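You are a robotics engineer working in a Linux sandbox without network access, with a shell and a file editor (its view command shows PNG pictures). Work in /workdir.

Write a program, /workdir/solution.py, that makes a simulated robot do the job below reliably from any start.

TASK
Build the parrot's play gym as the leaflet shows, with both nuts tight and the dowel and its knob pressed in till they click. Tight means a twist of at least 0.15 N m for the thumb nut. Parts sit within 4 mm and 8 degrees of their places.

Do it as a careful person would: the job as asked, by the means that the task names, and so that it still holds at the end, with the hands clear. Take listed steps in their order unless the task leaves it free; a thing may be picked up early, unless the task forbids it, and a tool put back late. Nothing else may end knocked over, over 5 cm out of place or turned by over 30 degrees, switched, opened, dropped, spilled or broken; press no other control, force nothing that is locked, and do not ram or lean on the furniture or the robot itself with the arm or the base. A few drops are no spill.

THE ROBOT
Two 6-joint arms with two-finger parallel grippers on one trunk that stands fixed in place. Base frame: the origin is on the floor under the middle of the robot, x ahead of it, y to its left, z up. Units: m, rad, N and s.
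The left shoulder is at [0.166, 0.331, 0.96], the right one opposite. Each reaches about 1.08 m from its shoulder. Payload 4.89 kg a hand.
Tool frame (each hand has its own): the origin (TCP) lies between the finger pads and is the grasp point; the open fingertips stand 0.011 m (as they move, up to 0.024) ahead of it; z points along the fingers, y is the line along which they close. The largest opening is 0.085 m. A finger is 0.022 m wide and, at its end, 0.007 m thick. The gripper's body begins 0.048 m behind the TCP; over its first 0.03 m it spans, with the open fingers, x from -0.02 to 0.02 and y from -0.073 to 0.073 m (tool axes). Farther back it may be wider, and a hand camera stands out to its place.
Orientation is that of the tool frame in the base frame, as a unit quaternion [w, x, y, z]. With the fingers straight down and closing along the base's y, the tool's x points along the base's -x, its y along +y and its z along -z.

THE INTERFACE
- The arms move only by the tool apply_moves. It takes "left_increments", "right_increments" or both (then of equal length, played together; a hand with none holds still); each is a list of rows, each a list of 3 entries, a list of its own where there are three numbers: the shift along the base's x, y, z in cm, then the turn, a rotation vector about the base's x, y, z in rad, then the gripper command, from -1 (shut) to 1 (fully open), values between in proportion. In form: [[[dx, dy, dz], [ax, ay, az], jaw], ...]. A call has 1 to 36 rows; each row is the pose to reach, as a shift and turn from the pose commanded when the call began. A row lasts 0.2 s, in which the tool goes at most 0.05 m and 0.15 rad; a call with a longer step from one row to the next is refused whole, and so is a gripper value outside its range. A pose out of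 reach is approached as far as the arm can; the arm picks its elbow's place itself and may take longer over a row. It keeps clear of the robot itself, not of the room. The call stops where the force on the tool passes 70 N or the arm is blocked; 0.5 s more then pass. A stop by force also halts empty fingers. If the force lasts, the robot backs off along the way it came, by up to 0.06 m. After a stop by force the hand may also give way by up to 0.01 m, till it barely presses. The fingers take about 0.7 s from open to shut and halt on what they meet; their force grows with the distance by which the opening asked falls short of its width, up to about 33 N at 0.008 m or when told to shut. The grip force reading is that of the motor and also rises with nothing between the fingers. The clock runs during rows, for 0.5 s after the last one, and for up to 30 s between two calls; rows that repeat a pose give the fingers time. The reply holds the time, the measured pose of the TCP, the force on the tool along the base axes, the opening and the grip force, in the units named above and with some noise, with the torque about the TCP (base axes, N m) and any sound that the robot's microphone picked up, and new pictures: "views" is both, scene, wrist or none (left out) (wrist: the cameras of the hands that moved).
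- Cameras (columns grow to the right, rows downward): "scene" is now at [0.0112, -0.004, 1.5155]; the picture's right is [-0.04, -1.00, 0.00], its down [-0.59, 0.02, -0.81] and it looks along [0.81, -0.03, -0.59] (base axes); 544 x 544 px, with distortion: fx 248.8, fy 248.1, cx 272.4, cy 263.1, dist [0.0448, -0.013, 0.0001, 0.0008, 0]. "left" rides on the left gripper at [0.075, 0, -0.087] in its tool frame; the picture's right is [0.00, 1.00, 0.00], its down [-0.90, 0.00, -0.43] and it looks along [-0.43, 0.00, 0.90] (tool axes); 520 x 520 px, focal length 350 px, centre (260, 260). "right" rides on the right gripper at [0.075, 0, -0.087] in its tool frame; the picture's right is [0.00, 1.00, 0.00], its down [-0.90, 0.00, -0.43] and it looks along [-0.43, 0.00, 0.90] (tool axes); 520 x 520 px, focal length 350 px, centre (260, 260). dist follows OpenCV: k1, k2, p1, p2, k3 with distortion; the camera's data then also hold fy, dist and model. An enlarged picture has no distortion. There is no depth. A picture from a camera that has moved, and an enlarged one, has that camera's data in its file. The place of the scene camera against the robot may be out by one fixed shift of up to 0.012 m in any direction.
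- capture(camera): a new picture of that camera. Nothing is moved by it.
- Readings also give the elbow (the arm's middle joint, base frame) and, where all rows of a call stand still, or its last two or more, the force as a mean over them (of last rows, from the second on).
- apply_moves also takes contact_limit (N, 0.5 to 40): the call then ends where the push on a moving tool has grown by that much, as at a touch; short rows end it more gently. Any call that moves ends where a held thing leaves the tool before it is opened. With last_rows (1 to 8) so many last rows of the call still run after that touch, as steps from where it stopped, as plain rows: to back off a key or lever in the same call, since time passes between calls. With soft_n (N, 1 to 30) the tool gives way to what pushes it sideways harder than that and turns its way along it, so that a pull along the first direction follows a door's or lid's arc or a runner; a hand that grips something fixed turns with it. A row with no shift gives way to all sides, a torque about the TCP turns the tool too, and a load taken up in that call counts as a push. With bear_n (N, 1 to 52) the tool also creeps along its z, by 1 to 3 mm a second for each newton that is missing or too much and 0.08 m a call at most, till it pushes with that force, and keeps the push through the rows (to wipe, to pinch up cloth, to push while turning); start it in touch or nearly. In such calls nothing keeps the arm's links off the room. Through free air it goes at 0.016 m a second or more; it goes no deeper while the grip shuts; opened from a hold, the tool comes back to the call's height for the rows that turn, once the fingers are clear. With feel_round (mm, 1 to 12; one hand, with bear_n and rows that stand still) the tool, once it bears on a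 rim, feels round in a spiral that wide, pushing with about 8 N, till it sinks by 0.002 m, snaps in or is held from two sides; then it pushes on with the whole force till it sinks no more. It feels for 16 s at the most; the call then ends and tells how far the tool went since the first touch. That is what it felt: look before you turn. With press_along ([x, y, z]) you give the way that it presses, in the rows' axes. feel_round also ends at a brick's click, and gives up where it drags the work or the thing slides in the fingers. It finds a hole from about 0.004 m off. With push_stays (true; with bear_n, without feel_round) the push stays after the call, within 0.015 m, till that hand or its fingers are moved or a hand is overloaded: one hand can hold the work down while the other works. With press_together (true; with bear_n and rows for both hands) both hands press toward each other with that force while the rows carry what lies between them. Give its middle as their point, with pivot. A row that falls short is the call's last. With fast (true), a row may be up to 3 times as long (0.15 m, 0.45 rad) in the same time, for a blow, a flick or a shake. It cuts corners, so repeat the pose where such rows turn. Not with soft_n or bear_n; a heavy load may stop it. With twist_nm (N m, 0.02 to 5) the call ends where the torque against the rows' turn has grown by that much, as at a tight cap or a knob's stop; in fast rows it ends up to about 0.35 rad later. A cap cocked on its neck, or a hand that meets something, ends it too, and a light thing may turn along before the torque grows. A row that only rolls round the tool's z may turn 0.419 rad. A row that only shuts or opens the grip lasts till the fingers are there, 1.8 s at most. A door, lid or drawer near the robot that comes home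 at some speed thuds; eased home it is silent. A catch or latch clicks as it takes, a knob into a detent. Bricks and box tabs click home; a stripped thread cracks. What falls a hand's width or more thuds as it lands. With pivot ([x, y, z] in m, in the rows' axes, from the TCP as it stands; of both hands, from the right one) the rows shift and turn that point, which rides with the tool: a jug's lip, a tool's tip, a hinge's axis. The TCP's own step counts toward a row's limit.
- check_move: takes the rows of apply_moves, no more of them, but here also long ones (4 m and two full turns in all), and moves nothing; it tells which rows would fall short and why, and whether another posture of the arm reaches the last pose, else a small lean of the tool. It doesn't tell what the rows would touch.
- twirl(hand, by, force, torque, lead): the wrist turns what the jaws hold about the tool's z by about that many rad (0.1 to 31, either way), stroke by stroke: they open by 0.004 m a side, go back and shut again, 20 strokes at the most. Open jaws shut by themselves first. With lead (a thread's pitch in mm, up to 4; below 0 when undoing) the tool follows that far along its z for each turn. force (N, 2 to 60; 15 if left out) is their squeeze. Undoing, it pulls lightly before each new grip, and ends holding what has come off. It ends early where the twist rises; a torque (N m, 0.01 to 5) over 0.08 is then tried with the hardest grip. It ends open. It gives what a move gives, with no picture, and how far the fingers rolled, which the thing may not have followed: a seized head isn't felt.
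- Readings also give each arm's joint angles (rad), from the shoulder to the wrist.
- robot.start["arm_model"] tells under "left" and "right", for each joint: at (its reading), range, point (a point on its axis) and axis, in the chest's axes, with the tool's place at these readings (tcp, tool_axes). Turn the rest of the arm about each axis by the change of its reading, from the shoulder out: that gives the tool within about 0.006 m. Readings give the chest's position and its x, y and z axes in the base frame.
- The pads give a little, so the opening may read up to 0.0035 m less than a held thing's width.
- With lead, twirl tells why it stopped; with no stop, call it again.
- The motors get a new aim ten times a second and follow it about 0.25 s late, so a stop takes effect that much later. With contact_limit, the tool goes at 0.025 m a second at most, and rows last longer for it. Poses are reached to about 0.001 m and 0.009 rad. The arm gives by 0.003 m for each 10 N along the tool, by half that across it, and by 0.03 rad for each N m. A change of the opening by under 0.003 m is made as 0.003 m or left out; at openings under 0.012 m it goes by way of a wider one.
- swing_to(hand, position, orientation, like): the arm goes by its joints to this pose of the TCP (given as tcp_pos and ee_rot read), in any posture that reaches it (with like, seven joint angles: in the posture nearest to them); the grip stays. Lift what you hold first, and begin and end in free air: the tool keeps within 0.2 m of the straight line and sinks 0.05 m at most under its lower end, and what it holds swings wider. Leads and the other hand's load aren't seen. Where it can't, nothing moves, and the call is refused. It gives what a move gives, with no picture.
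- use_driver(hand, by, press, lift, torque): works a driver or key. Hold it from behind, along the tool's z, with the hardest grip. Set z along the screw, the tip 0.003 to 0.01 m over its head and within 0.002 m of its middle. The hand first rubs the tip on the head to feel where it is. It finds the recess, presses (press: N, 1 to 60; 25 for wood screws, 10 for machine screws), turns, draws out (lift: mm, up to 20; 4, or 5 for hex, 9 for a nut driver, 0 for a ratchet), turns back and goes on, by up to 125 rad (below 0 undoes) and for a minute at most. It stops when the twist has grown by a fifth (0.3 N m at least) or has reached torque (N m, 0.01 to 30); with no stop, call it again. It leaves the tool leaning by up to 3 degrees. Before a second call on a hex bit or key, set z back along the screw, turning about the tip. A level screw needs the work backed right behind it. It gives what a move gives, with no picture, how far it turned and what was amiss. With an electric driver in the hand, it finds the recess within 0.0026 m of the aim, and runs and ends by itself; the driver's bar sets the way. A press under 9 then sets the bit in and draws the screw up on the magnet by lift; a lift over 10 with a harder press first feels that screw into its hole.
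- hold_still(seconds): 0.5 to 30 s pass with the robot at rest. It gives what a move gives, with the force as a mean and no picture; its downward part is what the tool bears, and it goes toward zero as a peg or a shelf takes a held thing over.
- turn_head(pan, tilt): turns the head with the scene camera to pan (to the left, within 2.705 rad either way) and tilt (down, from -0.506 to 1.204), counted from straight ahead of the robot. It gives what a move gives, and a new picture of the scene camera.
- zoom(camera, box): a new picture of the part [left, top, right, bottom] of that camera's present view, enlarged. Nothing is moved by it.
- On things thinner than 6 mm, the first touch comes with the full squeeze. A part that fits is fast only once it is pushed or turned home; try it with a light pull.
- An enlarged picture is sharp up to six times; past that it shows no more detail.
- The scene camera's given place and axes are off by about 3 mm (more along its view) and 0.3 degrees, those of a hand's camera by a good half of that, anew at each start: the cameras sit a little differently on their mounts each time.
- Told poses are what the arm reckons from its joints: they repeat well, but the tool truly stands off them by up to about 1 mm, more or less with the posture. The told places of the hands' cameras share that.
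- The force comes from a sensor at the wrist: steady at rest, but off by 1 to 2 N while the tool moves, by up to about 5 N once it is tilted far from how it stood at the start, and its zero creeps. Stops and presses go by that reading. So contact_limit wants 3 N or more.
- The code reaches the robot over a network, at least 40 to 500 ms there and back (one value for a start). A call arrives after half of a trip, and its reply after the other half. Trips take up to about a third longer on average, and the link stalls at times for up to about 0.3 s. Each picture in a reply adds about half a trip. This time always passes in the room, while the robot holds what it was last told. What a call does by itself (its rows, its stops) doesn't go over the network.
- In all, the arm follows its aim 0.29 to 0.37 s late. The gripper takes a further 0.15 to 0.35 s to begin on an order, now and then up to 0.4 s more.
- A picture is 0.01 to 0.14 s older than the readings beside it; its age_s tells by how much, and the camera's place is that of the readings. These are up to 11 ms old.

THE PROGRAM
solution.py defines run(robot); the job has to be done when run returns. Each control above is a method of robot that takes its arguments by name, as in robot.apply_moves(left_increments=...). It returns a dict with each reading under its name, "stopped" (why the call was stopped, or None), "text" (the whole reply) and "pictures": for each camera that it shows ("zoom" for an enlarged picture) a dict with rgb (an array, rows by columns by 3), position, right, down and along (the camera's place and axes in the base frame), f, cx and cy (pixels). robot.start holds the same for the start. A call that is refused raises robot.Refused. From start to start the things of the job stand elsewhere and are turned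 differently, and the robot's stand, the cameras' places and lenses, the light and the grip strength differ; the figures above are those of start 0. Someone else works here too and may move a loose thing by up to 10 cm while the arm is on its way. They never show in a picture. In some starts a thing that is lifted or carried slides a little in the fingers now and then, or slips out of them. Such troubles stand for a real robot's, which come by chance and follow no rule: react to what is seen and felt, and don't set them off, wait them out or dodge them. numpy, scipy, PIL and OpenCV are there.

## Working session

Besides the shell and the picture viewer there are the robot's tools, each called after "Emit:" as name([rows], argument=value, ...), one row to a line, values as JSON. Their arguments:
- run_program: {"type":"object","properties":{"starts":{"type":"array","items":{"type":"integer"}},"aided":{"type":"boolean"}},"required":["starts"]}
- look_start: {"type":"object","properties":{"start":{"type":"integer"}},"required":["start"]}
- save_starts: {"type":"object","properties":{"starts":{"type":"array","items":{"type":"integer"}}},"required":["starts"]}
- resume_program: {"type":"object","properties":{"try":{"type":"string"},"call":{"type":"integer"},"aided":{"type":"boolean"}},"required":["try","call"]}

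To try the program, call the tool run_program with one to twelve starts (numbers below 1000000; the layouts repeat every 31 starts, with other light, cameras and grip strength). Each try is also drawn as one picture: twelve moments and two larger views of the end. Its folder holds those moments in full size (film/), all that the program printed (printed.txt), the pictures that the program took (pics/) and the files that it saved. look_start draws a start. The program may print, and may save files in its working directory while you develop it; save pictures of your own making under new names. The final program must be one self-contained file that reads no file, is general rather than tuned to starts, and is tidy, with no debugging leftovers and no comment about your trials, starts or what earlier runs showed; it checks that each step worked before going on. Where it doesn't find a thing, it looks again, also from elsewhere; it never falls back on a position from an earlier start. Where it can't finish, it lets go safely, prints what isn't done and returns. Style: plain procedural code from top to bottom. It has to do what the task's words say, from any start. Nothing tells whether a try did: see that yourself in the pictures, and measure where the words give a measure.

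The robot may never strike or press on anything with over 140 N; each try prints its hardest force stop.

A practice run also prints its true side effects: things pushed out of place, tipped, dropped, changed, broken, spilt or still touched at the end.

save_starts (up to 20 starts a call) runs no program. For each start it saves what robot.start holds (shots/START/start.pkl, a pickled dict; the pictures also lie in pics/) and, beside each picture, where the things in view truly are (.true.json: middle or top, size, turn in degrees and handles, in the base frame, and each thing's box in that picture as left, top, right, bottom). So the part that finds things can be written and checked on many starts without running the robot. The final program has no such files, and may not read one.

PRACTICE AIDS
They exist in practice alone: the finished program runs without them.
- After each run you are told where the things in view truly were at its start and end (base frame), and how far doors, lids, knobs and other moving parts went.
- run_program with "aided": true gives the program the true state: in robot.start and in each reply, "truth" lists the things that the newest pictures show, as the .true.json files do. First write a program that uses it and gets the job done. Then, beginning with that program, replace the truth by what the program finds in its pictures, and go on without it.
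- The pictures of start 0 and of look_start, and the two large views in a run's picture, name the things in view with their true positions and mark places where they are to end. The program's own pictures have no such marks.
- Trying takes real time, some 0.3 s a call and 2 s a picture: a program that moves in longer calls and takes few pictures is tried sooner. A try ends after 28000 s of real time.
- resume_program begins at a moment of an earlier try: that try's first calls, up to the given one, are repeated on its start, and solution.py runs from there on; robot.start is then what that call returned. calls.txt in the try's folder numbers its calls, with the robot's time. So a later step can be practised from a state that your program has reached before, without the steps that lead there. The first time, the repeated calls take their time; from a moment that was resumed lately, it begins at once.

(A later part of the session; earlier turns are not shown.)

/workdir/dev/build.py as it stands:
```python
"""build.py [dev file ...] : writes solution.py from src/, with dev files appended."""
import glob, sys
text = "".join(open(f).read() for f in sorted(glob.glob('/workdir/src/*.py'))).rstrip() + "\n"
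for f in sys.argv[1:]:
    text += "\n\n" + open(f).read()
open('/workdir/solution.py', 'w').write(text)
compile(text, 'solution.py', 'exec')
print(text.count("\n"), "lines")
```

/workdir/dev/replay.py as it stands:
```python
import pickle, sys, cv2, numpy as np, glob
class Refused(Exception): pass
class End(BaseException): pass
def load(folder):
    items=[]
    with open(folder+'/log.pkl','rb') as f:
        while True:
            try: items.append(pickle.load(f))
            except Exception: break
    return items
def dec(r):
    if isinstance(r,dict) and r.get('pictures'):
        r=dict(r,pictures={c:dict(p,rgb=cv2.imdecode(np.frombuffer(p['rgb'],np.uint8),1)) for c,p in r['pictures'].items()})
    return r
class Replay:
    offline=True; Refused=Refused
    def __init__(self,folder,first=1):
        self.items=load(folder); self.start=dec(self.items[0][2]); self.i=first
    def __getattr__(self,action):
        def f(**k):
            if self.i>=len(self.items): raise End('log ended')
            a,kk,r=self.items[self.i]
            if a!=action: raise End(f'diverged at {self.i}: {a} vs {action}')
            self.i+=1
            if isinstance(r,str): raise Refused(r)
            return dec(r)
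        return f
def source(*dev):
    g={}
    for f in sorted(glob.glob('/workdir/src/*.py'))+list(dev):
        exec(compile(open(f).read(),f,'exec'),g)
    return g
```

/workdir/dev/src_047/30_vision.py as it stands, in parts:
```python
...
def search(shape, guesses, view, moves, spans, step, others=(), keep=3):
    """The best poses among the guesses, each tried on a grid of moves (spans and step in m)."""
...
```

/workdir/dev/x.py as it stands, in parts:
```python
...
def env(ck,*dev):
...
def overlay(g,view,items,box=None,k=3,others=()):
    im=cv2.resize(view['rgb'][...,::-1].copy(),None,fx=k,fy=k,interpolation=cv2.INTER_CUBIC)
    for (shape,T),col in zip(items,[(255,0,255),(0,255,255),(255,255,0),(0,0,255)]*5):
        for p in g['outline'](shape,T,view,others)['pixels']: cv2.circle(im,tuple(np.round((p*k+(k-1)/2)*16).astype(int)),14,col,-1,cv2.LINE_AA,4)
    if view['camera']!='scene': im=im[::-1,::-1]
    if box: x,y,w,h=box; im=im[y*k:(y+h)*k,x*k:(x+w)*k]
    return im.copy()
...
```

View /workdir/dev/a.png

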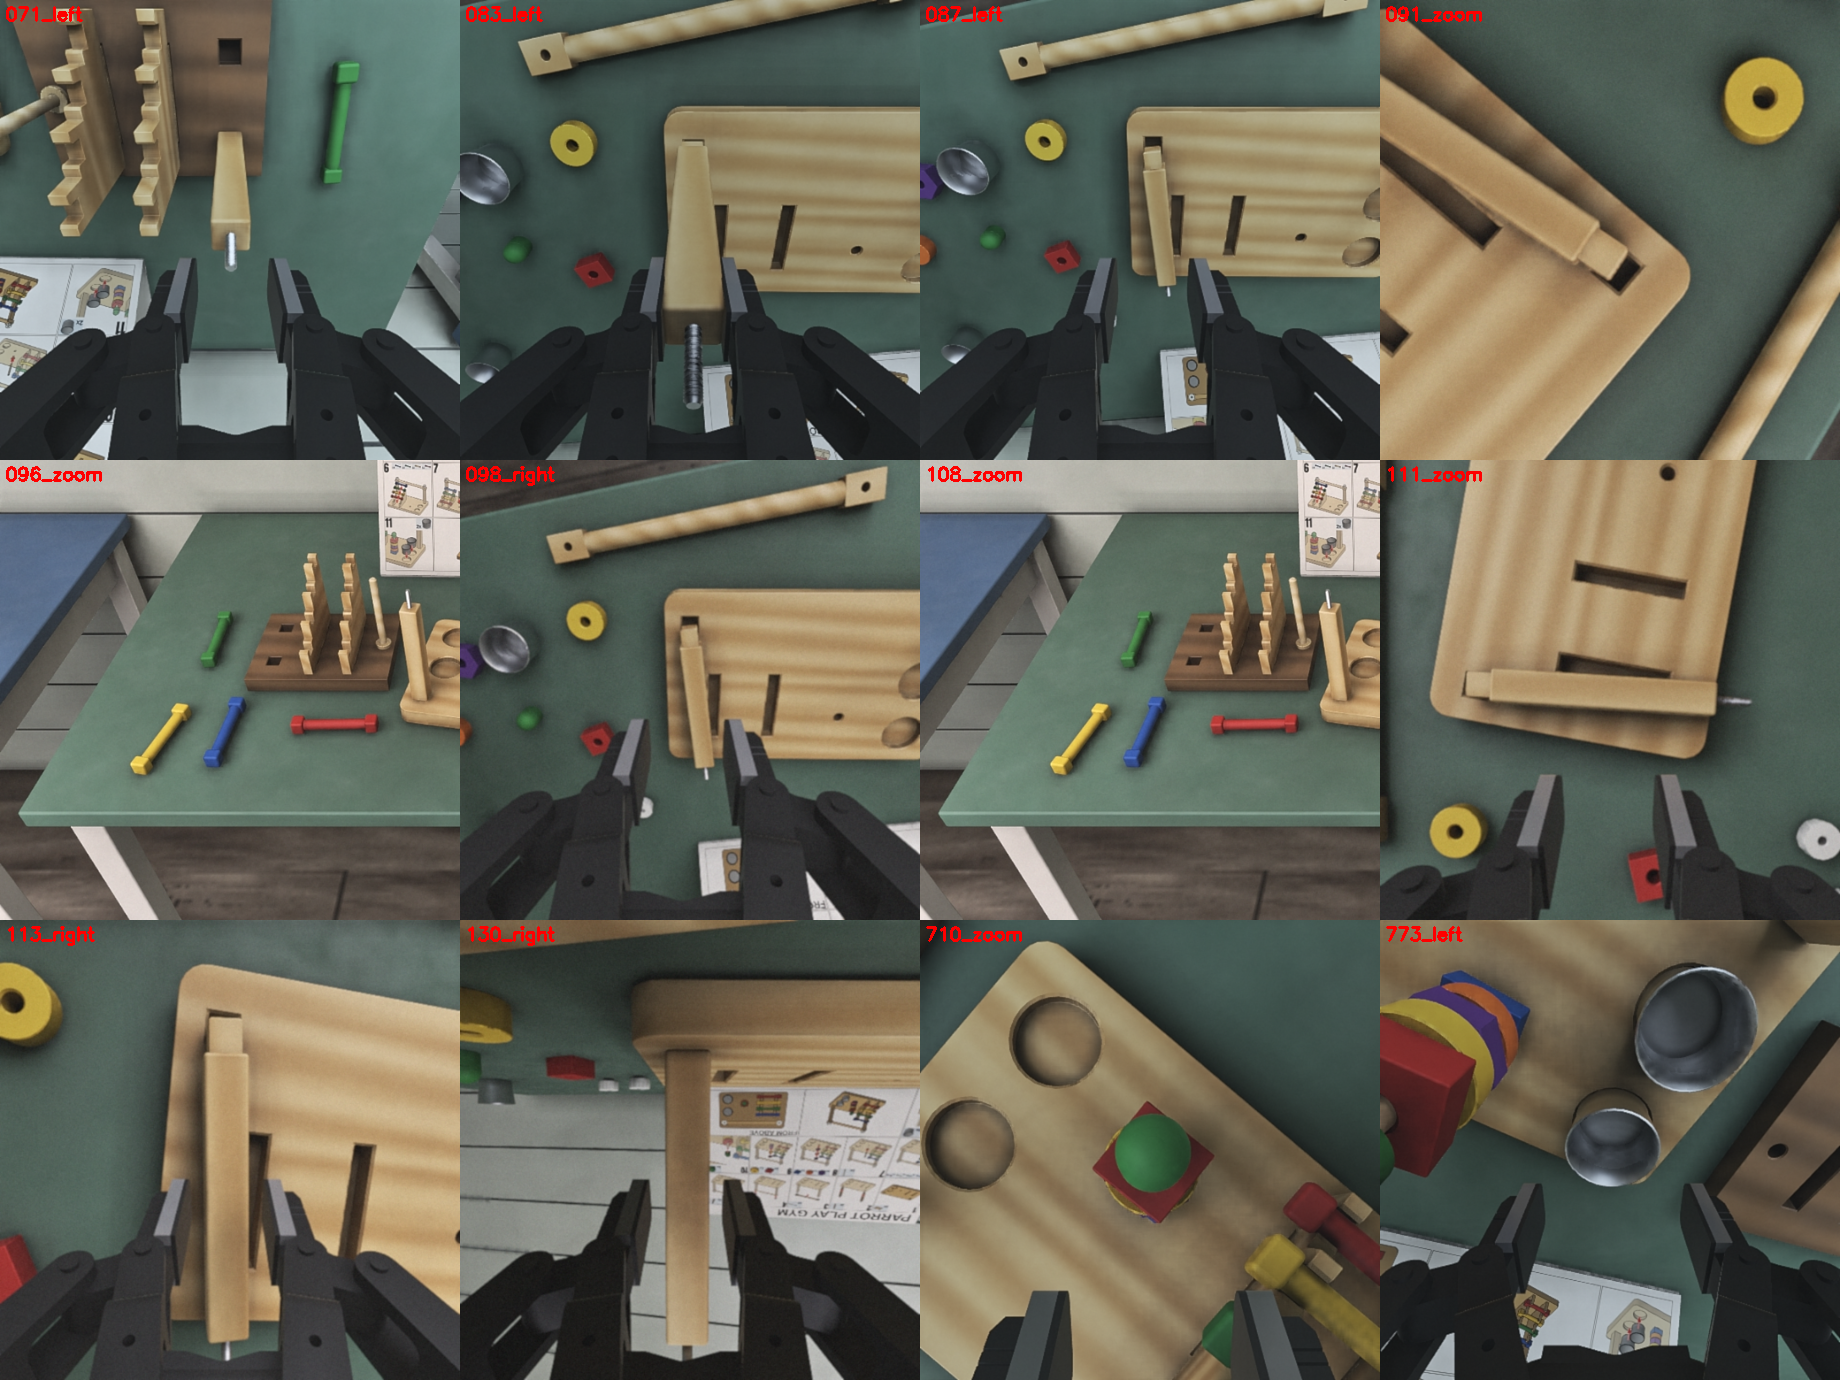

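View /workdir/dev/b.png

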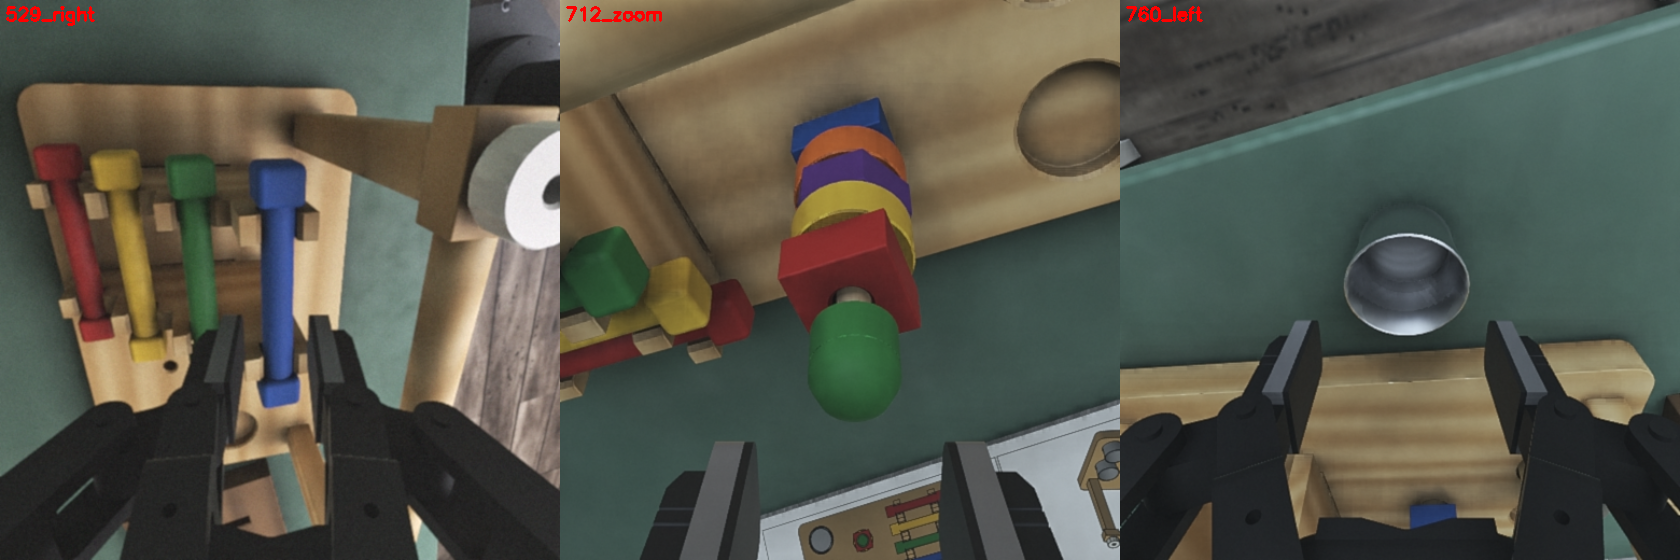

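```bash
cd /workdir; sed -n 62,82p runs/047_start152/calls.txt; python - <<'EOF'
import cv2,numpy as np,json
d='runs/047_start152/pics/'
ims=[]
for n in ['058_left','080_left','083_left']:
    im=cv2.imread(d+n+'.png')[60:480,120:400]; im=cv2.resize(im,None,fx=2.2,fy=2.2,interpolation=cv2.INTER_CUBIC); cv2.putText(im,n,(5,20),0,0.6,(0,0,255),2); ims.append(im)
    j=json.load(open(d+n+'.json')); print(n,{k:np.round(v,4).tolist() for k,v in j.items() if k in('position','along','down')})
cv2.imwrite('dev/a.png',np.hstack(ims))
EOF
sed -n 1,84p src/80_handling.py
```

```text
62 183.1 s apply_moves
63 183.3 s capture
64 188.4 s apply_moves
65 189.6 s apply_moves
66 191.8 s apply_moves
67 191.9 s capture
68 197.4 s apply_moves
69 202.8 s apply_moves
70 202.9 s zoom
71 208.9 s apply_moves
72 209.1 s zoom
73 209.3 s zoom
74 209.5 s zoom
75 214.1 s apply_moves
76 214.3 s capture
77 216.2 s apply_moves
78 220.2 s apply_moves
79 221.7 s apply_moves
80 223.2 s apply_moves
81 225.0 s apply_moves
82 229.1 s apply_moves
058_left {'position': [0.7138, 0.1725, 1.0208], 'down': [0.8852, -0.1519, 0.4398], 'along': [0.4318, -0.0836, -0.898]}
080_left {'position': [0.6542, -0.0927, 1.0246], 'down': [0.8012, -0.1398, 0.5818], 'along': [0.5725, -0.103, -0.8134]}
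083_left {'position': [0.6582, -0.092, 1.0257], 'down': [0.8271, -0.1398, 0.5444], 'along': [0.5347, -0.1031, -0.8387]}
# ---------------------------------------------------------------- taking and placing

def feel_along(hand, poses, limit):
    """Run through poses until the tool meets something; True if it did."""
    return play(hand, poses, contact_limit=limit) is not None


def take(name, plan):
    """Pick the part up; False if it lies otherwise than was planned for."""
    hand, thing, source = plan["hand"], THINGS[name], plan["source"]
    opening = plan["width"] + source["gap"]
    JOB["jaw"][hand] = min(opening, JOB["jaw"][hand])
    travel(hand, plan["hover"])
    if JOB["jaw"][hand] < opening - 0.01:
        set_jaw(hand, opening)
    middle = apply(thing["T"], thing["shape"]["middle"])
    borne_out = np.linalg.norm(middle - thing["missed"]) < 0.003     # by the search that followed a miss from here
    if not (sight(look(hand), name) or borne_out):
        thing["missed"] = middle
        thing["doubt"] = THINGS[thing["on"] or name]["doubt"] = True
        raise Mishap(f"the {name} is not where it was")
    change = thing["T"] @ inverse(source["T"])
    at, hover = change @ plan["take"], change @ plan["hover"]
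    if gap_between(at, plan["take"]) > 0.04:
        source = dict(source, T=thing["T"], gripped=change @ source["gripped"], others=solids([name]))
        if not in_reach(hand, at) or access(hand, source, at, plan["width"])[0] is None:
            return False
    JOB["jaw"][hand] = opening
    glide(hand, line(tool(hand), hover) + [hover] * 2)
    if not feel_along(hand, line(hover, at, 0.005) + [at], 7):
        set_jaw(hand, 0.0)
    width = float(reading(hand, "opening"))
    if JOB["jaw"][hand] == 0 and -0.004 < width - plan["width"] < 0.002:
        thing.update(hand=hand, width=width,
                     in_hand=inverse(tool(hand)) @ at @ inverse(plan["leave"]) @ plan["target"]["T"])
        if not feel_along(hand, line(at, shifted(at, Z * source["lift"]), 0.004), 18):
            thing["on"] = None
            return True
    thing.update(hand=None, doubt=True)
    set_jaw(hand, opening)
    go_straight(hand, hover)
    raise Mishap(f"the fingers did not get the {name} up")


def size_up(hand, name, built_in):
    """Measure the held part, and what it is to go onto, in one picture."""
    thing, view = THINGS[name], look(hand)
    fit_in_hand(view, name)
    held = [(thing["shape"], thing["T"], MM)]
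    if built_in and not fit_base(view, held):
        raise Mishap("the base is not where it was")
    for mate in thing["mates"] if built_in else ():
        fit_mate(view, mate, held)


def line_up(hand, name, goal, height, built_in):
    """Carry the part to a height over its goal, with a look on the way in case it has slid down."""
    thing = THINGS[name]
    travel(hand, drawn_in(hand, goal(height + SLIDE) @ inverse(thing["in_hand"])))
    size_up(hand, name, built_in)
    for allowed in (0.002, 0.002, 0.0025, 0.003):
        T = goal(height) @ inverse(thing["in_hand"])
        JOB["aim"][hand] = tool(hand)
        if posture(hand, T)["stretch"] > MAX_STRETCH + 0.003 or np.linalg.norm(turn_between(tool(hand), T)) > 0.4:
            raise Mishap(f"the {name} has shifted too far in the fingers")
        over = shifted(T, Z * max(0.0, tool(hand)[2, 3] - T[2, 3]) / 2)
        if feel_along(hand, line(tool(hand), over, 0.005) + line(over, T, 0.005) + [T], 6):
            go_straight(hand, shifted(tool(hand), Z * 0.015))
        size_up(hand, name, built_in)
        if farthest(thing["shape"], goal(height), thing["T"]) < allowed:
            return
    raise Mishap(f"the {name} cannot be lined up")


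def lower(hand, name, goal, top, entry, limit):
    """Lower the part towards its goal until it meets something; returns how far it stays short."""
    thing, heights, height = THINGS[name], [top, top], top
    while height > -4 * MM:
        height -= 1.3 * MM if height < 6 * MM or -5 * MM < height - entry < 3 * MM else 3.5 * MM
        heights.append(height)
    feel_along(hand, [goal(height) @ inverse(thing["in_hand"]) for height in heights], limit)
    return thing["T"][2, 3] - goal(0.0)[2, 3]
```

View /workdir/dev/a.png

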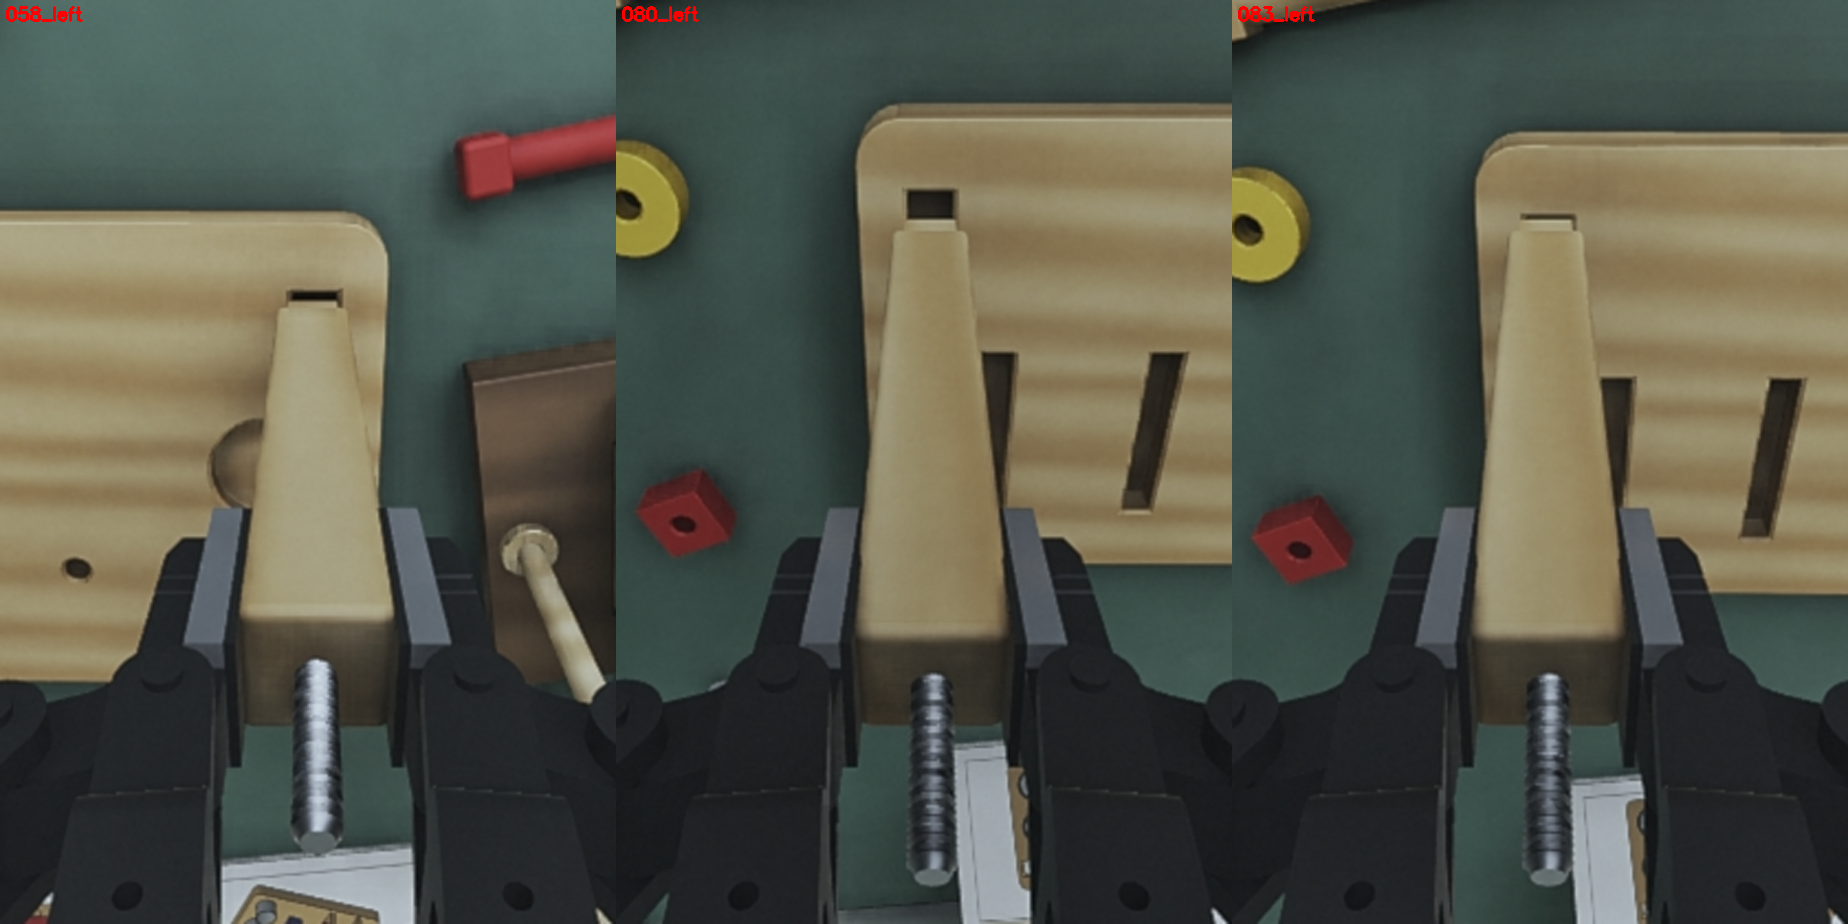

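```bash
cd /workdir; grep -n "def fit_in_hand" -B2 -A48 src/*.py | cut -d- -f3- | cut -c1-125; grep -n "^SLIDE\|^HOVER\|^SURE" src/*.py; echo '{"until": "perch"}' > dev/cfg.json; python dev/build.py dev/rec.py dev/trace.py dev/t_steps.py
```

```text
# ---------------------------------------------------------------- measuring at the seat

src/75_looking.py:221:def fit_in_hand(view, name):
    """See how the part sits between the pads: as it was taken, slid, or swung round as well."""
    thing, others = THINGS[name], solids()
    shape, start = thing["shape"], view["tool"] @ thing["in_hand"]
    closing, tcp = view["tool"][:3, 1], view["tool"][:3, 3]
    up = unit(Z - closing * closing[2])
    moves = np.kron(np.eye(2), [np.cross(closing, up), up, closing])[[0, 1, 5, 2, 3, 4]]
    between_pads = apply(view["tool"], pad_points([0]) * MM + Z * reach_of_tips(thing["width"]))

    def best_fit(guesses, trust, doubt, expected=start):
        fits = [(start, 0.0)]
        for T, share, count in (refine(shape, guess, [view], moves, others, trust) for guess in guesses):
            shift = apply(T @ inverse(expected), tcp) - tcp
            aside, rise = np.linalg.norm(shift - up * (shift @ up)), max(0.0, shift @ up)
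            if depth_outside(shape, apply(inverse(T), between_pads)).min() < 2 * MM:
                fits.append((T, share * count / (count + 5) - doubt - 20 * aside - 30 * rise))
        return likeliest(fits)

    near = [start] + search(shape, [start], view, moves[[0, 3]], (0.003, 0.0015), 0.5 * MM, others)
    slid = [shifted(start, -up * drop) for drop in (-0.004, -0.002, *np.arange(0.002, 0.032, 0.0025))]
    fits = [best_fit(near, (1.2 * MM, 0.2 * MM, 0.003, 0.7 * MM, 0.003, 0.003), 0.0),
            best_fit(slid, (0.7 * MM, 2 * MM, 0.002, 0.7 * MM, 0.003, 0.003), 0.06)]
    for quarters in (0, 2, 1, 3) if shape["size"] < SMALL else (0, 2):
        if likeliest(fits)[1] < SURE:
            expected = turned(start, closing * quarters * np.pi / 2, apply(start, shape["middle"]))
            swung = [turned(shifted(expected, -up * drop), closing * angle, tcp)
                     for drop in np.arange(0, 0.03, 0.007) for angle in np.radians(np.arange(-45, 46, 3))]
            fits.append(best_fit(search(shape, swung, view, moves[:2], (0.006, 0.004), MM, others, 8),
                                 (4 * MM, 4 * MM, 0.05, 0.7 * MM, 0.02, 0.02), 0.2 if quarters else 0.15, expected))
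    T = likeliest(fits)[0]
    thing.update(T=T, in_hand=inverse(view["tool"]) @ T)


def follow(shape, start, guesses, view, moves, others, trusts, reaches, price):
    """The best fit from any of the guesses: with the start well trusted, or less so if that fits much better."""
    fits = [(refine(shape, start, [view], moves, others, trust, reaches, guess), doubt)
            for guess in [start] + guesses for trust, doubt in zip(trusts, (0.0, 0.1))]
    return max(fits, key=lambda pair: pair[0][1] - pair[1] - price * farthest(shape, pair[0][0], start))[0]


def fit_base(view, held=()):
    """Measure the base anew, as far as the view shows enough of it; False if it isn't where it was."""
    base, others = THINGS["base"], solids(["base"]) + list(held)
    shape, start, trust = base["shape"], base["T"], np.array([0.4 * MM, 0.4 * MM, 0.002])
    guesses = search(shape, [start], view, FLAT_MOVES, (0.009, 0.009, 0.004), 1.5 * MM, others)
    trusts, reaches = (trust, 6 * trust), (4, 2.5, 1.5, 0.8, 0.5)
    T, share, count = follow(shape, start, guesses, view, FLAT_MOVES, others, trusts, reaches, 10)
    base["doubt"] = count >= 60 and share <= 0.5 and refine(shape, T, [view], FLAT_MOVES, others, trust, [4])[1] < 0.75
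    if count >= 60 and share > 0.5:
src/00_head.py:19:HOVER = 0.008                        # how far a part hovers over its first touch while it is lined up
src/00_head.py:21:SLIDE = 0.02                         # how far a part may have slid down in the fingers unnoticed
src/00_head.py:34:SURE = 0.65                          # the likeness from which one picture is enough
2943 lines
```

Emit:
run_program(starts=[152], aided=true)

```text
start 152: the program ran to its end; ended at 220 s after 77 calls; force stops 0; side effects: none; picture: runs/048_start152/film.png
truly, at the start (base frame, m): play gym base middle [0.833, 0.012, 0.752], turned 80.0 degrees; perch post middle [0.865, 0.378, 0.841], turned -90.0 degrees; perch post middle [0.94, 0.378, 0.841], turned -90.0 degrees; long perch middle [0.652, -0.073, 0.749], turned -90.0 degrees; ladder side middle [0.9, 0.322, 0.814], turned -90.0 degrees; ladder side middle [0.9, 0.268, 0.814], turned -90.0 degrees; red rung middle [0.751, 0.27, 0.749], turned 91.0 degrees; yellow rung middle [0.726, 0.491, 0.749], turned 169.0 degrees; green rung middle [0.931, 0.482, 0.749], turned 3.0 degrees; blue rung middle [0.739, 0.412, 0.749], turned -1.0 degrees; blue chew block middle [0.736, -0.447, 0.749], turned 37.0 degrees; orange chew wheel middle [0.83, -0.43, 0.748], turned 139.0 degrees; purple chew block middle [0.744, -0.367, 0.749], turned -167.0 degrees; yellow chew wheel middle [0.724, -0.216, 0.748], turned -147.0 degrees; red chew block middle [0.871, -0.248, 0.749], turned -77.0 degrees; feed cup middle [1.007, -0.454, 0.758], turned -141.0 degrees
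truly, at the end (base frame, m): play gym base middle [0.833, 0.012, 0.752], turned 80.0 degrees; perch post middle [0.79, 0.157, 0.844], turned -100.0 degrees; perch post middle [0.743, -0.109, 0.844], turned -99.0 degrees; long perch middle [0.652, -0.073, 0.749], turned -90.0 degrees; ladder side middle [0.9, 0.322, 0.814], turned -90.0 degrees; ladder side middle [0.9, 0.268, 0.814], turned -90.0 degrees; red rung middle [0.751, 0.27, 0.749], turned 91.0 degrees; yellow rung middle [0.726, 0.491, 0.749], turned 169.0 degrees; green rung middle [0.931, 0.482, 0.749], turned 3.0 degrees; blue rung middle [0.739, 0.412, 0.749], turned -1.0 degrees; blue chew block middle [0.736, -0.447, 0.749], turned 37.0 degrees; orange chew wheel middle [0.83, -0.43, 0.748], turned 139.0 degrees; purple chew block middle [0.744, -0.367, 0.749], turned -167.0 degrees; yellow chew wheel middle [0.724, -0.216, 0.748], turned -147.0 degrees; red chew block middle [0.871, -0.248, 0.749], turned -77.0 degrees; feed cup middle [1.007, -0.454, 0.758], turned -141.0 degrees
Not built in: perch, left nut, right nut, right ladder side, left ladder side, red rung, yellow rung, green rung, blue rung, dowel, blue block, orange wheel, purple hexagon, yellow wheel, red block, green knob, back cup, front cup
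```

```bash
cd /workdir; cp dev/plain_047.py solution.py; cat runs/048_start152/trace.txt | cut -c1-170 | tail -45
```

```text
[25 69s] cameras True ERR(0.7 0.7 -0.4 t0)
[32 91s]  confirm scene ['(1006 -457 757 y-1 l0)', '(1013 -452 757 y0 l0)'] -> (1007 -454 757 y0 l0) 0.96 all ['0.95', '0.96', '0.92', '0.91', '0.88', '0.90'] own 90
[32 91s]  locate front cup True (1007 -454 757 y0 l0) None ERR(0.1 -0.2 -0.9 t0)
[36 126s]  stock
[36 126s] == checkpoint right post
[36 126s] plan right post left c0.9 t0 a0 undr s0.721 -> t0 a0 undr s0.691  grip [  0.   0. 145.] (1s)
[38 132s]  sight right post True d(-0.8 0.5 0.0 | 0.0 0.0 -0.6) ERR(0.4 0.3 -0.9 t0)
[42 142s]  take True F[-0.3  0.  -0.7] T[-0.02 -0.08 -0.01] o21.9
[44 150s]  in hand 0.68 0.61 d(1.4 -0.1 -0.0 | 0.1 -0.0 -0.0) ERR(2.2 0.8 1.1 t0)
[46 153s]  in hand 0.70 0.70 d(0.1 0.0 -2.6 | 0.1 -0.0 -0.0) ERR(2.3 0.8 -1.2 t0)
[48 156s]  in hand 0.69 0.64 d(-0.2 -0.0 0.0 | 0.0 0.0 -0.0) ERR(1.5 0.4 -1.2 t1)
[49 161s]  lower short -1.3 dF [ 0.7 -0.1  3.7] -
[54 167s]  inspect right post True 0.61 (rival 0.56) d(0.3 0.2 -0.5 | 0.2 -0.0 -0.8) ERR(-0.4 0.9 0.1 t0)
[58 172s]  stock
[58 172s] == checkpoint left post
[58 172s] plan left post left c1.1 t10 a-0 undr s0.748 -> t10 a-10 undr s0.735  grip [  1.   0. 145.] (0s)
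[60 177s]  sight left post True d(0.1 0.2 0.0 | 0.0 0.0 -0.9) ERR(0.6 0.4 -0.9 t0)
[64 186s]  take True F[ 0.1  0.1 -0.8] T[-0.03 -0.04 -0.01] o21.9
[67 202s]  in hand 0.75 0.75 d(0.3 0.5 -0.0 | 0.0 0.0 0.0) ERR(1.1 0.5 -1.1 t0)
[69 204s]  in hand 0.84 0.76 d(0.0 0.0 -0.0 | 0.0 0.1 -0.0) ERR(1.6 0.6 -1.1 t0)
[70 210s]  lower short -1.0 dF [ 0.8 -0.2  0.7] stopped
[73 214s]  inspect left post True 0.82 (rival 0.78) d(0.6 -0.2 -0.3 | 0.1 -0.0 -0.1) ERR(0.0 1.1 0.1 t0)
[77 219s]  stock
```

```bash
cd /workdir; cat dev/x.py; grep -n "^def look(" -A22 src/*.py | cut -d- -f3-; grep -n "^def play(" -A40 src/*.py | cut -d- -f3-; grep -n "^def make_view\|^def view_of\|^def as_view" -A22 src/*.py | cut -d- -f3-; cat runs/047_start152/pics/080_left.json; grep -n "def leaflet_steps" -A24 src/*.py | cut -d- -f3-
```

```text
import sys; sys.path.insert(0,'dev')
from replay import *
def env(ck,*dev):
    g={'_CFG':{}}
    for f in sorted(glob.glob('/workdir/src/*.py'))+['dev/rec.py','dev/trace.py',*dev]: exec(compile(open(f).read(),f,'exec'),g)
    things,job,n=pickle.load(open(ck,'rb'))
    folder=ck.split('/ck/')[0]; it=load(folder)
    for t in things.values():
        t.setdefault('dead_ends',{'left':0,'right':0}); t.setdefault('missed',np.zeros(3))
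        if t['kind'] in g['shapes'](): t['shape']=g['shapes']()[t['kind']]
    g['THINGS'].update(things); g['JOB'].update(job)
    g['JOB']['reading']=next(r for a,k,r in it[n::-1] if isinstance(r,dict) and 'left_tcp_pos' in r)
    g['JOB']['robot']=g['_Rec'](Replay(folder,n+1)); g['JOB']['n0']=job.get('n0',0)+n
    g['it']=it
    return g
def overlay(g,view,items,box=None,k=3,others=()):
    im=cv2.resize(view['rgb'][...,::-1].copy(),None,fx=k,fy=k,interpolation=cv2.INTER_CUBIC)
    for (shape,T),col in zip(items,[(255,0,255),(0,255,255),(255,255,0),(0,0,255)]*5):
        for p in g['outline'](shape,T,view,others)['pixels']: cv2.circle(im,tuple(np.round((p*k+(k-1)/2)*16).astype(int)),14,col,-1,cv2.LINE_AA,4)
    if view['camera']!='scene': im=im[::-1,::-1]
    if box: x,y,w,h=box; im=im[y*k:(y+h)*k,x*k:(x+w)*k]
    return im.copy()
def view_of(g,n,n0=0):
    it=g['it']; i=n-n0
    g['JOB']['reading']=next(r for a,k,r in it[i::-1] if isinstance(r,dict) and 'left_tcp_pos' in r)
    return g['as_view'](it[i][1]['camera'],list(dec(it[i][2])['pictures'].values())[0])
src/50_finding.py:36:def look(camera, points=None, margin=0.012):
    """A picture of these points, enlarged as far as they allow."""
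    whole = lens(camera)
    size = whole["rgb"].shape[0]
    if points is None:
        return as_view(camera, call("capture", camera=camera)["pictures"][camera])
    pixels, depth = project(whole, points)
    pad = margin * whole["f"] / np.median(depth)
    low, high = np.clip(pixels.min(0) - pad, 0, size), np.clip(pixels.max(0) + pad, 0, size)
    width = int(np.clip((high - low).max(), size / 5.5, size - 2))
    left, top = np.clip((low + high - width) / 2, 0, size - width).astype(int).tolist()
    return as_view(camera, call("zoom", camera=camera, box=[left, top, left + width, top + width])["pictures"]["zoom"])


def viewpoint(hand, target, distance, yaw, pitch):
    """The tool pose from which the hand's camera has the target just clear of the fingers."""
    T = pointing((0, 0, 0), yaw, pitch)
    return shifted(T, target - apply(T @ JOB["mount"][hand], distance * unit([0, -0.12, 1])))


def learn_table_tint(view, values):
    """Take the commonest colour where the view should show the bare table top as the table's."""
    steps = np.arange(8, len(values) - 8, 8)
src/40_motion.py:122:def play(hand, poses, **options):
    """Run through tool poses; returns why the arm stopped early, or None."""
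    jaw = float(np.clip(2 * JOB["jaw"][hand] / FULL_OPENING - 1, -1, 1))
    if gap_between(JOB["aim"][hand], poses[0]) > 1.1:
        poses = line(JOB["aim"][hand], poses[0]) + poses[1:]
    for first in range(0, len(poses), 35):
        aim, part = JOB["aim"][hand], poses[first:first + 35]
        rows = [[(100 * (T[:3, 3] - aim[:3, 3])).tolist(), turn_between(aim, T).tolist(), jaw] for T in part]
        reply = call("apply_moves", **{hand + "_increments": rows}, **options)
        JOB["aim"][hand] = tool(hand) if reply["stopped"] else part[-1]
        check_hold(hand, reply["stopped"])
        if reply["stopped"]:
            return reply["stopped"]
    return None


def glide(hand, poses):
    """Run through poses in free air and come to rest at the last."""
    JOB["aim"][hand] = tool(hand)
    stopped = play(hand, poses + poses[-1:])
    if stopped:
        raise Mishap(f"the {hand} arm was stopped: {stopped}")
    JOB["free force"][hand] = reading(hand, "wrist_force")[2]


def go_straight(hand, T, step=0.02):
    glide(hand, line(tool(hand), T, step))


def set_jaw(hand, opening):
    JOB["jaw"][hand] = opening
    play(hand, [JOB["aim"][hand]])


# ---------------------------------------------------------------- clearance and routes

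def solids(skip=()):
    """All that stands about, as (shape, pose, margin)."""
    return [(thing["shape"], thing["T"], 0.0) for name, thing in THINGS.items()
            if thing["T"] is not None and thing["hand"] is None and name not in skip]

src/50_finding.py:14:def as_view(camera, picture):
    view = dict(camera=camera, rgb=picture["rgb"], f=picture["f"], told=told_pose(picture), before=[],
                centre=np.array([picture["cx"], picture["cy"]]) - 0.5)
    view["T"] = view["told"] @ JOB["correction"][camera]
    if camera in HANDS:
        view["tool"] = view["told"] @ inverse(JOB["mount"][camera])
        pads, body = hand_shapes(in_mm(reading(camera, "opening")), False)
        view["before"] = [(pads, view["tool"], 1.2 * MM), (body, view["tool"], 1.5 * MM)]
    return view


def lens(camera, T=None):
    """The camera's whole view, without a picture; for a hand's camera, as from the tool pose T."""
    picture = JOB["lens"][camera]
    view = as_view(camera, picture)
    if camera in HANDS:
        T = tool(camera) if T is None else T
        view.update(T=T @ JOB["mount"][camera] @ JOB["correction"][camera],
                    before=[(shape, T, grow) for shape, _, grow in view["before"]])
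    return view


def look(camera, points=None, margin=0.012):
{"position": [0.6542, -0.0927, 1.0246], "right": [0.1736, 0.9848, -0.0025], "down": [0.8012, -0.1398, 0.5818], "along": [0.5725, -0.103, -0.8134], "f": 349.5, "cx": 260.0, "cy": 260.0, "age_s": 0.026}src/25_kit.py:56:def leaflet_steps():
    """The parts in the leaflet's order.

    Each has a name, kind, colour, seat over the base's top (mm), the parts that it goes onto,
    and how far (mm) it slides from the first touch to its seat."""
    posts, sides = ("left post", "right post"), ("left ladder side", "right ladder side")
    slot_x, slot_y = np.mean(LADDER_SLOTS, 0)
    stack = (("blue", "block", 6.5), ("orange", "wheel", 24.5), ("purple", "hexagon", 40.5), ("yellow", "wheel", 58.5),
             ("red", "block", 74.5), ("green", "knob", 105))
    return [
        *[(name, "post", "wood", (*hole, 0), (), 16) for name, hole in zip(posts[::-1], POST_HOLES[::-1])],
        ("perch", "perch", "wood", (POST_HOLES[0][0], 0, 150), posts, 26),
        *[(f"{side} nut", "nut", "white", (*hole, 168), (post,), 8)
          for side, hole, post in zip(HANDS, POST_HOLES, posts)],
        *[(name, "side", "wood", (*slot, 0), (), 12) for name, slot in zip(sides[::-1], LADDER_SLOTS[::-1])],
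        *[(f"{colour} rung", "rung", colour, (slot_x + x, slot_y, z + 7), sides, 20)
          for colour, (x, z) in zip(("red", "yellow", "green", "blue"), NOTCHES)],
        ("dowel", "dowel", "wood", (*DOWEL_HOLE, 0), (), 15),
        *[(f"{colour} {piece}", piece, colour, (*DOWEL_HOLE, z), ("dowel",), 119 - z) for colour, piece, z in stack],
        *[(f"{row} cup", "cup", "steel", (*hole, -CUP_DEPTH), (), CUP_DEPTH)
          for row, hole in zip(("back", "front"), CUP_HOLES)],
    ]


ORDER = [step[0] for step in leaflet_steps()]
```

```bash
cd /workdir; cat dev/replay.py; grep -n '"post"' src/*.py | cut -c1-170
```

```text
import pickle, sys, cv2, numpy as np, glob
class Refused(Exception): pass
class End(BaseException): pass
def load(folder):
    items=[]
    with open(folder+'/log.pkl','rb') as f:
        while True:
            try: items.append(pickle.load(f))
            except Exception: break
    return items
def dec(r):
    if isinstance(r,dict) and r.get('pictures'):
        r=dict(r,pictures={c:dict(p,rgb=cv2.imdecode(np.frombuffer(p['rgb'],np.uint8),1)) for c,p in r['pictures'].items()})
    return r
class Replay:
    offline=True; Refused=Refused
    def __init__(self,folder,first=1):
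        self.items=load(folder); self.start=dec(self.items[0][2]); self.i=first
    def __getattr__(self,action):
        def f(**k):
            if self.i>=len(self.items): raise End('log ended')
            a,kk,r=self.items[self.i]
            if a!=action: raise End(f'diverged at {self.i}: {a} vs {action}')
            self.i+=1
            if isinstance(r,str): raise Refused(r)
            return dec(r)
        return f
def source(*dev):
    g={}
    for f in sorted(glob.glob('/workdir/src/*.py'))+list(dev):
        exec(compile(open(f).read(),f,'exec'),g)
    return g
src/20_parts.py:49:        "post": make_shape([rounded((-11, 11), (-11, 11), (0, 150), 1.8), box((-8, 8), (-8, 8), (-16, 0)),
src/25_kit.py:31:    "post": kind(4, [((0, 0, z), Y, 22, z / 300 + 2 * (z < 50)) for z in (12, 35, 60, 80, 100, 120, 138)]
src/25_kit.py:66:        *[(name, "post", "wood", (*hole, 0), (), 16) for name, hole in zip(posts[::-1], POST_HOLES[::-1])],
src/70_planning.py:174:    rests = resting(thing)[1:] if thing["kind"] in ("post", "dowel") else [
```

```bash
cd /workdir; cat > dev/q6.py <<'EOF'
from x import *
import json
g=env('runs/048_start152/ck/58.pkl'); it=g['it']; T_=g['THINGS']; J=g['JOB']
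J['robot']=g['_Rec'](Replay('runs/048_start152',59))
name='left post'; th=T_[name]
f0=g['fit_in_hand']
def stop(view,name): raise End()
g['fit_in_hand']=stop
try: g['advance'](name,0)
except End as e: print('end',e)
ih=th['in_hand'].copy()
rows=[]
for n in ('080','083'):
    j=json.load(open('runs/047_start152/pics/%s_left.json'%n)); j['rgb']=cv2.imread('runs/047_start152/pics/%s_left.png'%n)[...,::-1].copy()
    view=g['as_view']('left',j); start=view['tool']@th['in_hand']
    print(n,'tcp',view['tool'][:3,3].round(4))
    f0(view,name)
    print([ (g['_d'](start,T),round(s,2)) for T,s in g['_LAST']['fits']])
    rows.append(overlay(g,view,[(th['shape'],view['tool']@ih),(th['shape'],th['T'])],(120,60,280,420),2,view['before']))
cv2.imwrite('dev/a.png',np.hstack(rows))
EOF
OMP_NUM_THREADS=1 python dev/q6.py 2>&1 | tail -20
```

```text
[58 172s] plan left post left c1.1 t10 a-0 undr s0.748 -> t10 a-10 undr s0.735  grip [  1.   0. 145.] (1s)
[60 177s]  sight left post True d(0.1 0.2 0.0 | 0.0 0.0 -0.9) ERR(0.6 0.4 -0.9 t0)
[64 186s]  take True F[ 0.1  0.1 -0.8] T[-0.03 -0.04 -0.01] o21.9
end 
080 tcp [ 0.7416 -0.1079  0.953 ]
[67 202s]  in hand 0.65 0.62 0.64 0.53 d(3.3 0.6 0.0 | 0.1 -0.0 -0.0) ERR(5.0 -0.7 -0.8 t0)
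[('d(3.3 0.6 0.0 | 0.1 -0.0 -0.0)', np.float64(0.65)), ('d(0.9 0.8 -3.9 | 0.1 -0.0 -0.0)', np.float64(0.62)), ('d(6.1 0.2 -0.4 | -0.1 -2.3 -0.5)', np.float64(0.64)), ('d(-1.3 1.2 136.3 | 31.4 173.7 -0.2)', np.float64(0.53))]
083 tcp [ 0.7423 -0.1072  0.9501]
[67 202s]  in hand 0.78 0.75 d(0.0 0.0 -0.0 | 0.1 -0.0 -0.0) ERR(2.7 -0.1 -3.7 t0)
[('d(0.0 0.0 -0.0 | 0.1 -0.0 -0.0)', np.float64(0.78)), ('d(0.5 -0.1 -13.7 | 0.1 -0.1 -0.0)', np.float64(0.75))]
```

View /workdir/dev/a.png

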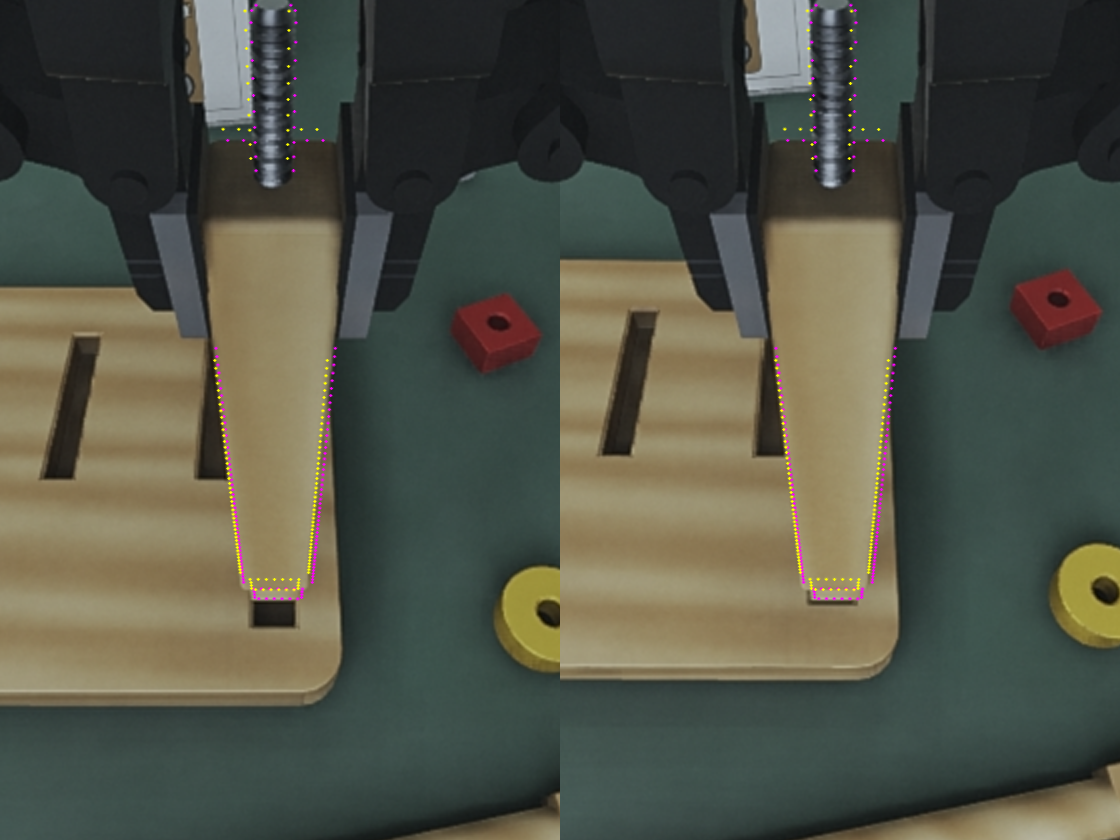

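```bash
cd /workdir; cat > dev/q7.py <<'EOF'
import re,glob,collections
n=collections.Counter(); 
for f in sorted(glob.glob('runs/0[34]*/trace.txt')):
    if int(f[5:8])<34: continue
    L=open(f).read().split('\n'); name=None; last=None
    for i,l in enumerate(L):
        m=re.search(r' sight (\w+(?: \w+)*?) (True|False)',l)
        if m: name=m.group(1)
        if ' in hand' in l: last=l
        m=re.search(r'lower short (-?[\d.]+) dF \[(.*)\] (\S+)',l)
        if m and name:
            k=name.split()[-1]; n[k]+=1; s=float(m.group(1)); dz=float(m.group(2).split()[2])
            if m.group(3)=='-': n[k+' nostop']+=1
            e=re.search(r'ERR\((\S+) (\S+) (\S+)',last or '')
            ez=float(e.group(3)) if e else 0
            if s<-2.6 or (k in('post','side','perch') and 4<abs(ez)<40): print(f[5:17],name,'short',s,'dFz',dz,m.group(3),'|',last[:110])
print(sorted(n.items()))
EOF
python dev/q7.py; grep -h "not at home" runs/0[34]*/printed.txt | sort | uniq -c; ls -d runs/03[4-9]* runs/04* | wc -l
```

```text
034_start85/ right post short -3.8 dFz 0.4 - | [44 130s]  in hand 0.50 0.38 0.34 0.28 d(1.3 -0.1 -0.0 | 0.0 -0.0 -0.0) ERR(11.1 18.1 -5.7 t90)
035_start105 right post short 12.9 dFz 1.9 stopped | [104 318s]  in hand 0.74 0.73 d(-0.5 -0.1 0.0 | 0.0 0.0 0.0) ERR(0.8 -0.7 -4.5 t5)
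035_start105 left ladder side short 16.8 dFz 1.1 stopped | [424 1185s]  in hand 0.88 0.79 d(-0.6 -0.1 -0.0 | -0.0 0.0 0.0) ERR(-1.1 -0.7 9.3 t7)
035_start105 left ladder side short 16.7 dFz 0.6 stopped | [432 1201s]  in hand 0.84 0.77 d(-0.1 0.0 -0.0 | -0.0 0.0 0.0) ERR(-1.0 -0.2 8.9 t7)
035_start105 left ladder side short 17.7 dFz 1.5 stopped | [477 1325s]  in hand 0.79 0.73 d(-0.0 0.0 -0.0 | 0.0 0.0 -0.0) ERR(-2.8 -0.7 6.1 t12)
035_start106 right post short -3.1 dFz 2.3 - | [47 160s]  in hand 0.93 0.81 d(0.0 -0.1 -0.0 | -0.0 -0.0 0.0) ERR(1.1 0.5 -3.2 t0)
039_start112 green knob short -3.8 dFz 0.7 - | [587 1601s]  in hand 0.39 0.34 0.35 0.11 d(0.0 0.1 -0.0 | -0.0 0.0 0.0) true?
040_start112 green knob short -4.3 dFz -0.1 - | [145 338s]  in hand 0.51 0.43 0.33 0.25 0.20 0.26 d(0.1 0.1 0.0 | -0.0 0.0 -0.0) true?
042_start137 left ladder side short 16.1 dFz 1.3 stopped | [359 995s]  in hand 0.87 0.79 d(-0.6 0.0 -0.0 | -0.0 -0.0 0.0) ERR(-1.5 0.5 9.4 t7)
044_start28/ left post short -3.7 dFz -0.1 - | [66 183s]  in hand 0.90 0.81 d(0.1 0.0 -0.0 | 0.0 0.0 -0.0) ERR(1.7 0.9 -5.0 t0)
045_start28/ left post short -3.9 dFz 0.0 - | [64 181s]  in hand 0.90 0.81 d(0.0 0.0 -0.0 | 0.0 -0.0 -0.0) ERR(2.1 0.5 -5.2 t0)
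045_start90/ right post short -4.3 dFz 1.5 - | [45 137s]  in hand 0.81 0.73 d(-0.5 0.4 -0.0 | 0.2 0.0 -0.0) ERR(3.2 -1.1 -13.5 t0)
[('block', 78), ('block nostop', 4), ('cup', 110), ('dowel', 50), ('hexagon', 38), ('knob', 56), ('knob nostop', 2), ('nut', 101), ('perch', 45), ('post', 94), ('post nostop', 18), ('rung', 166), ('rung nostop', 1), ('side', 89), ('wheel', 78)]
      1 the green knob is not at home in its seat
      1 the left post is not at home in its seat
      1 the right nut is not at home in its seat
80
```

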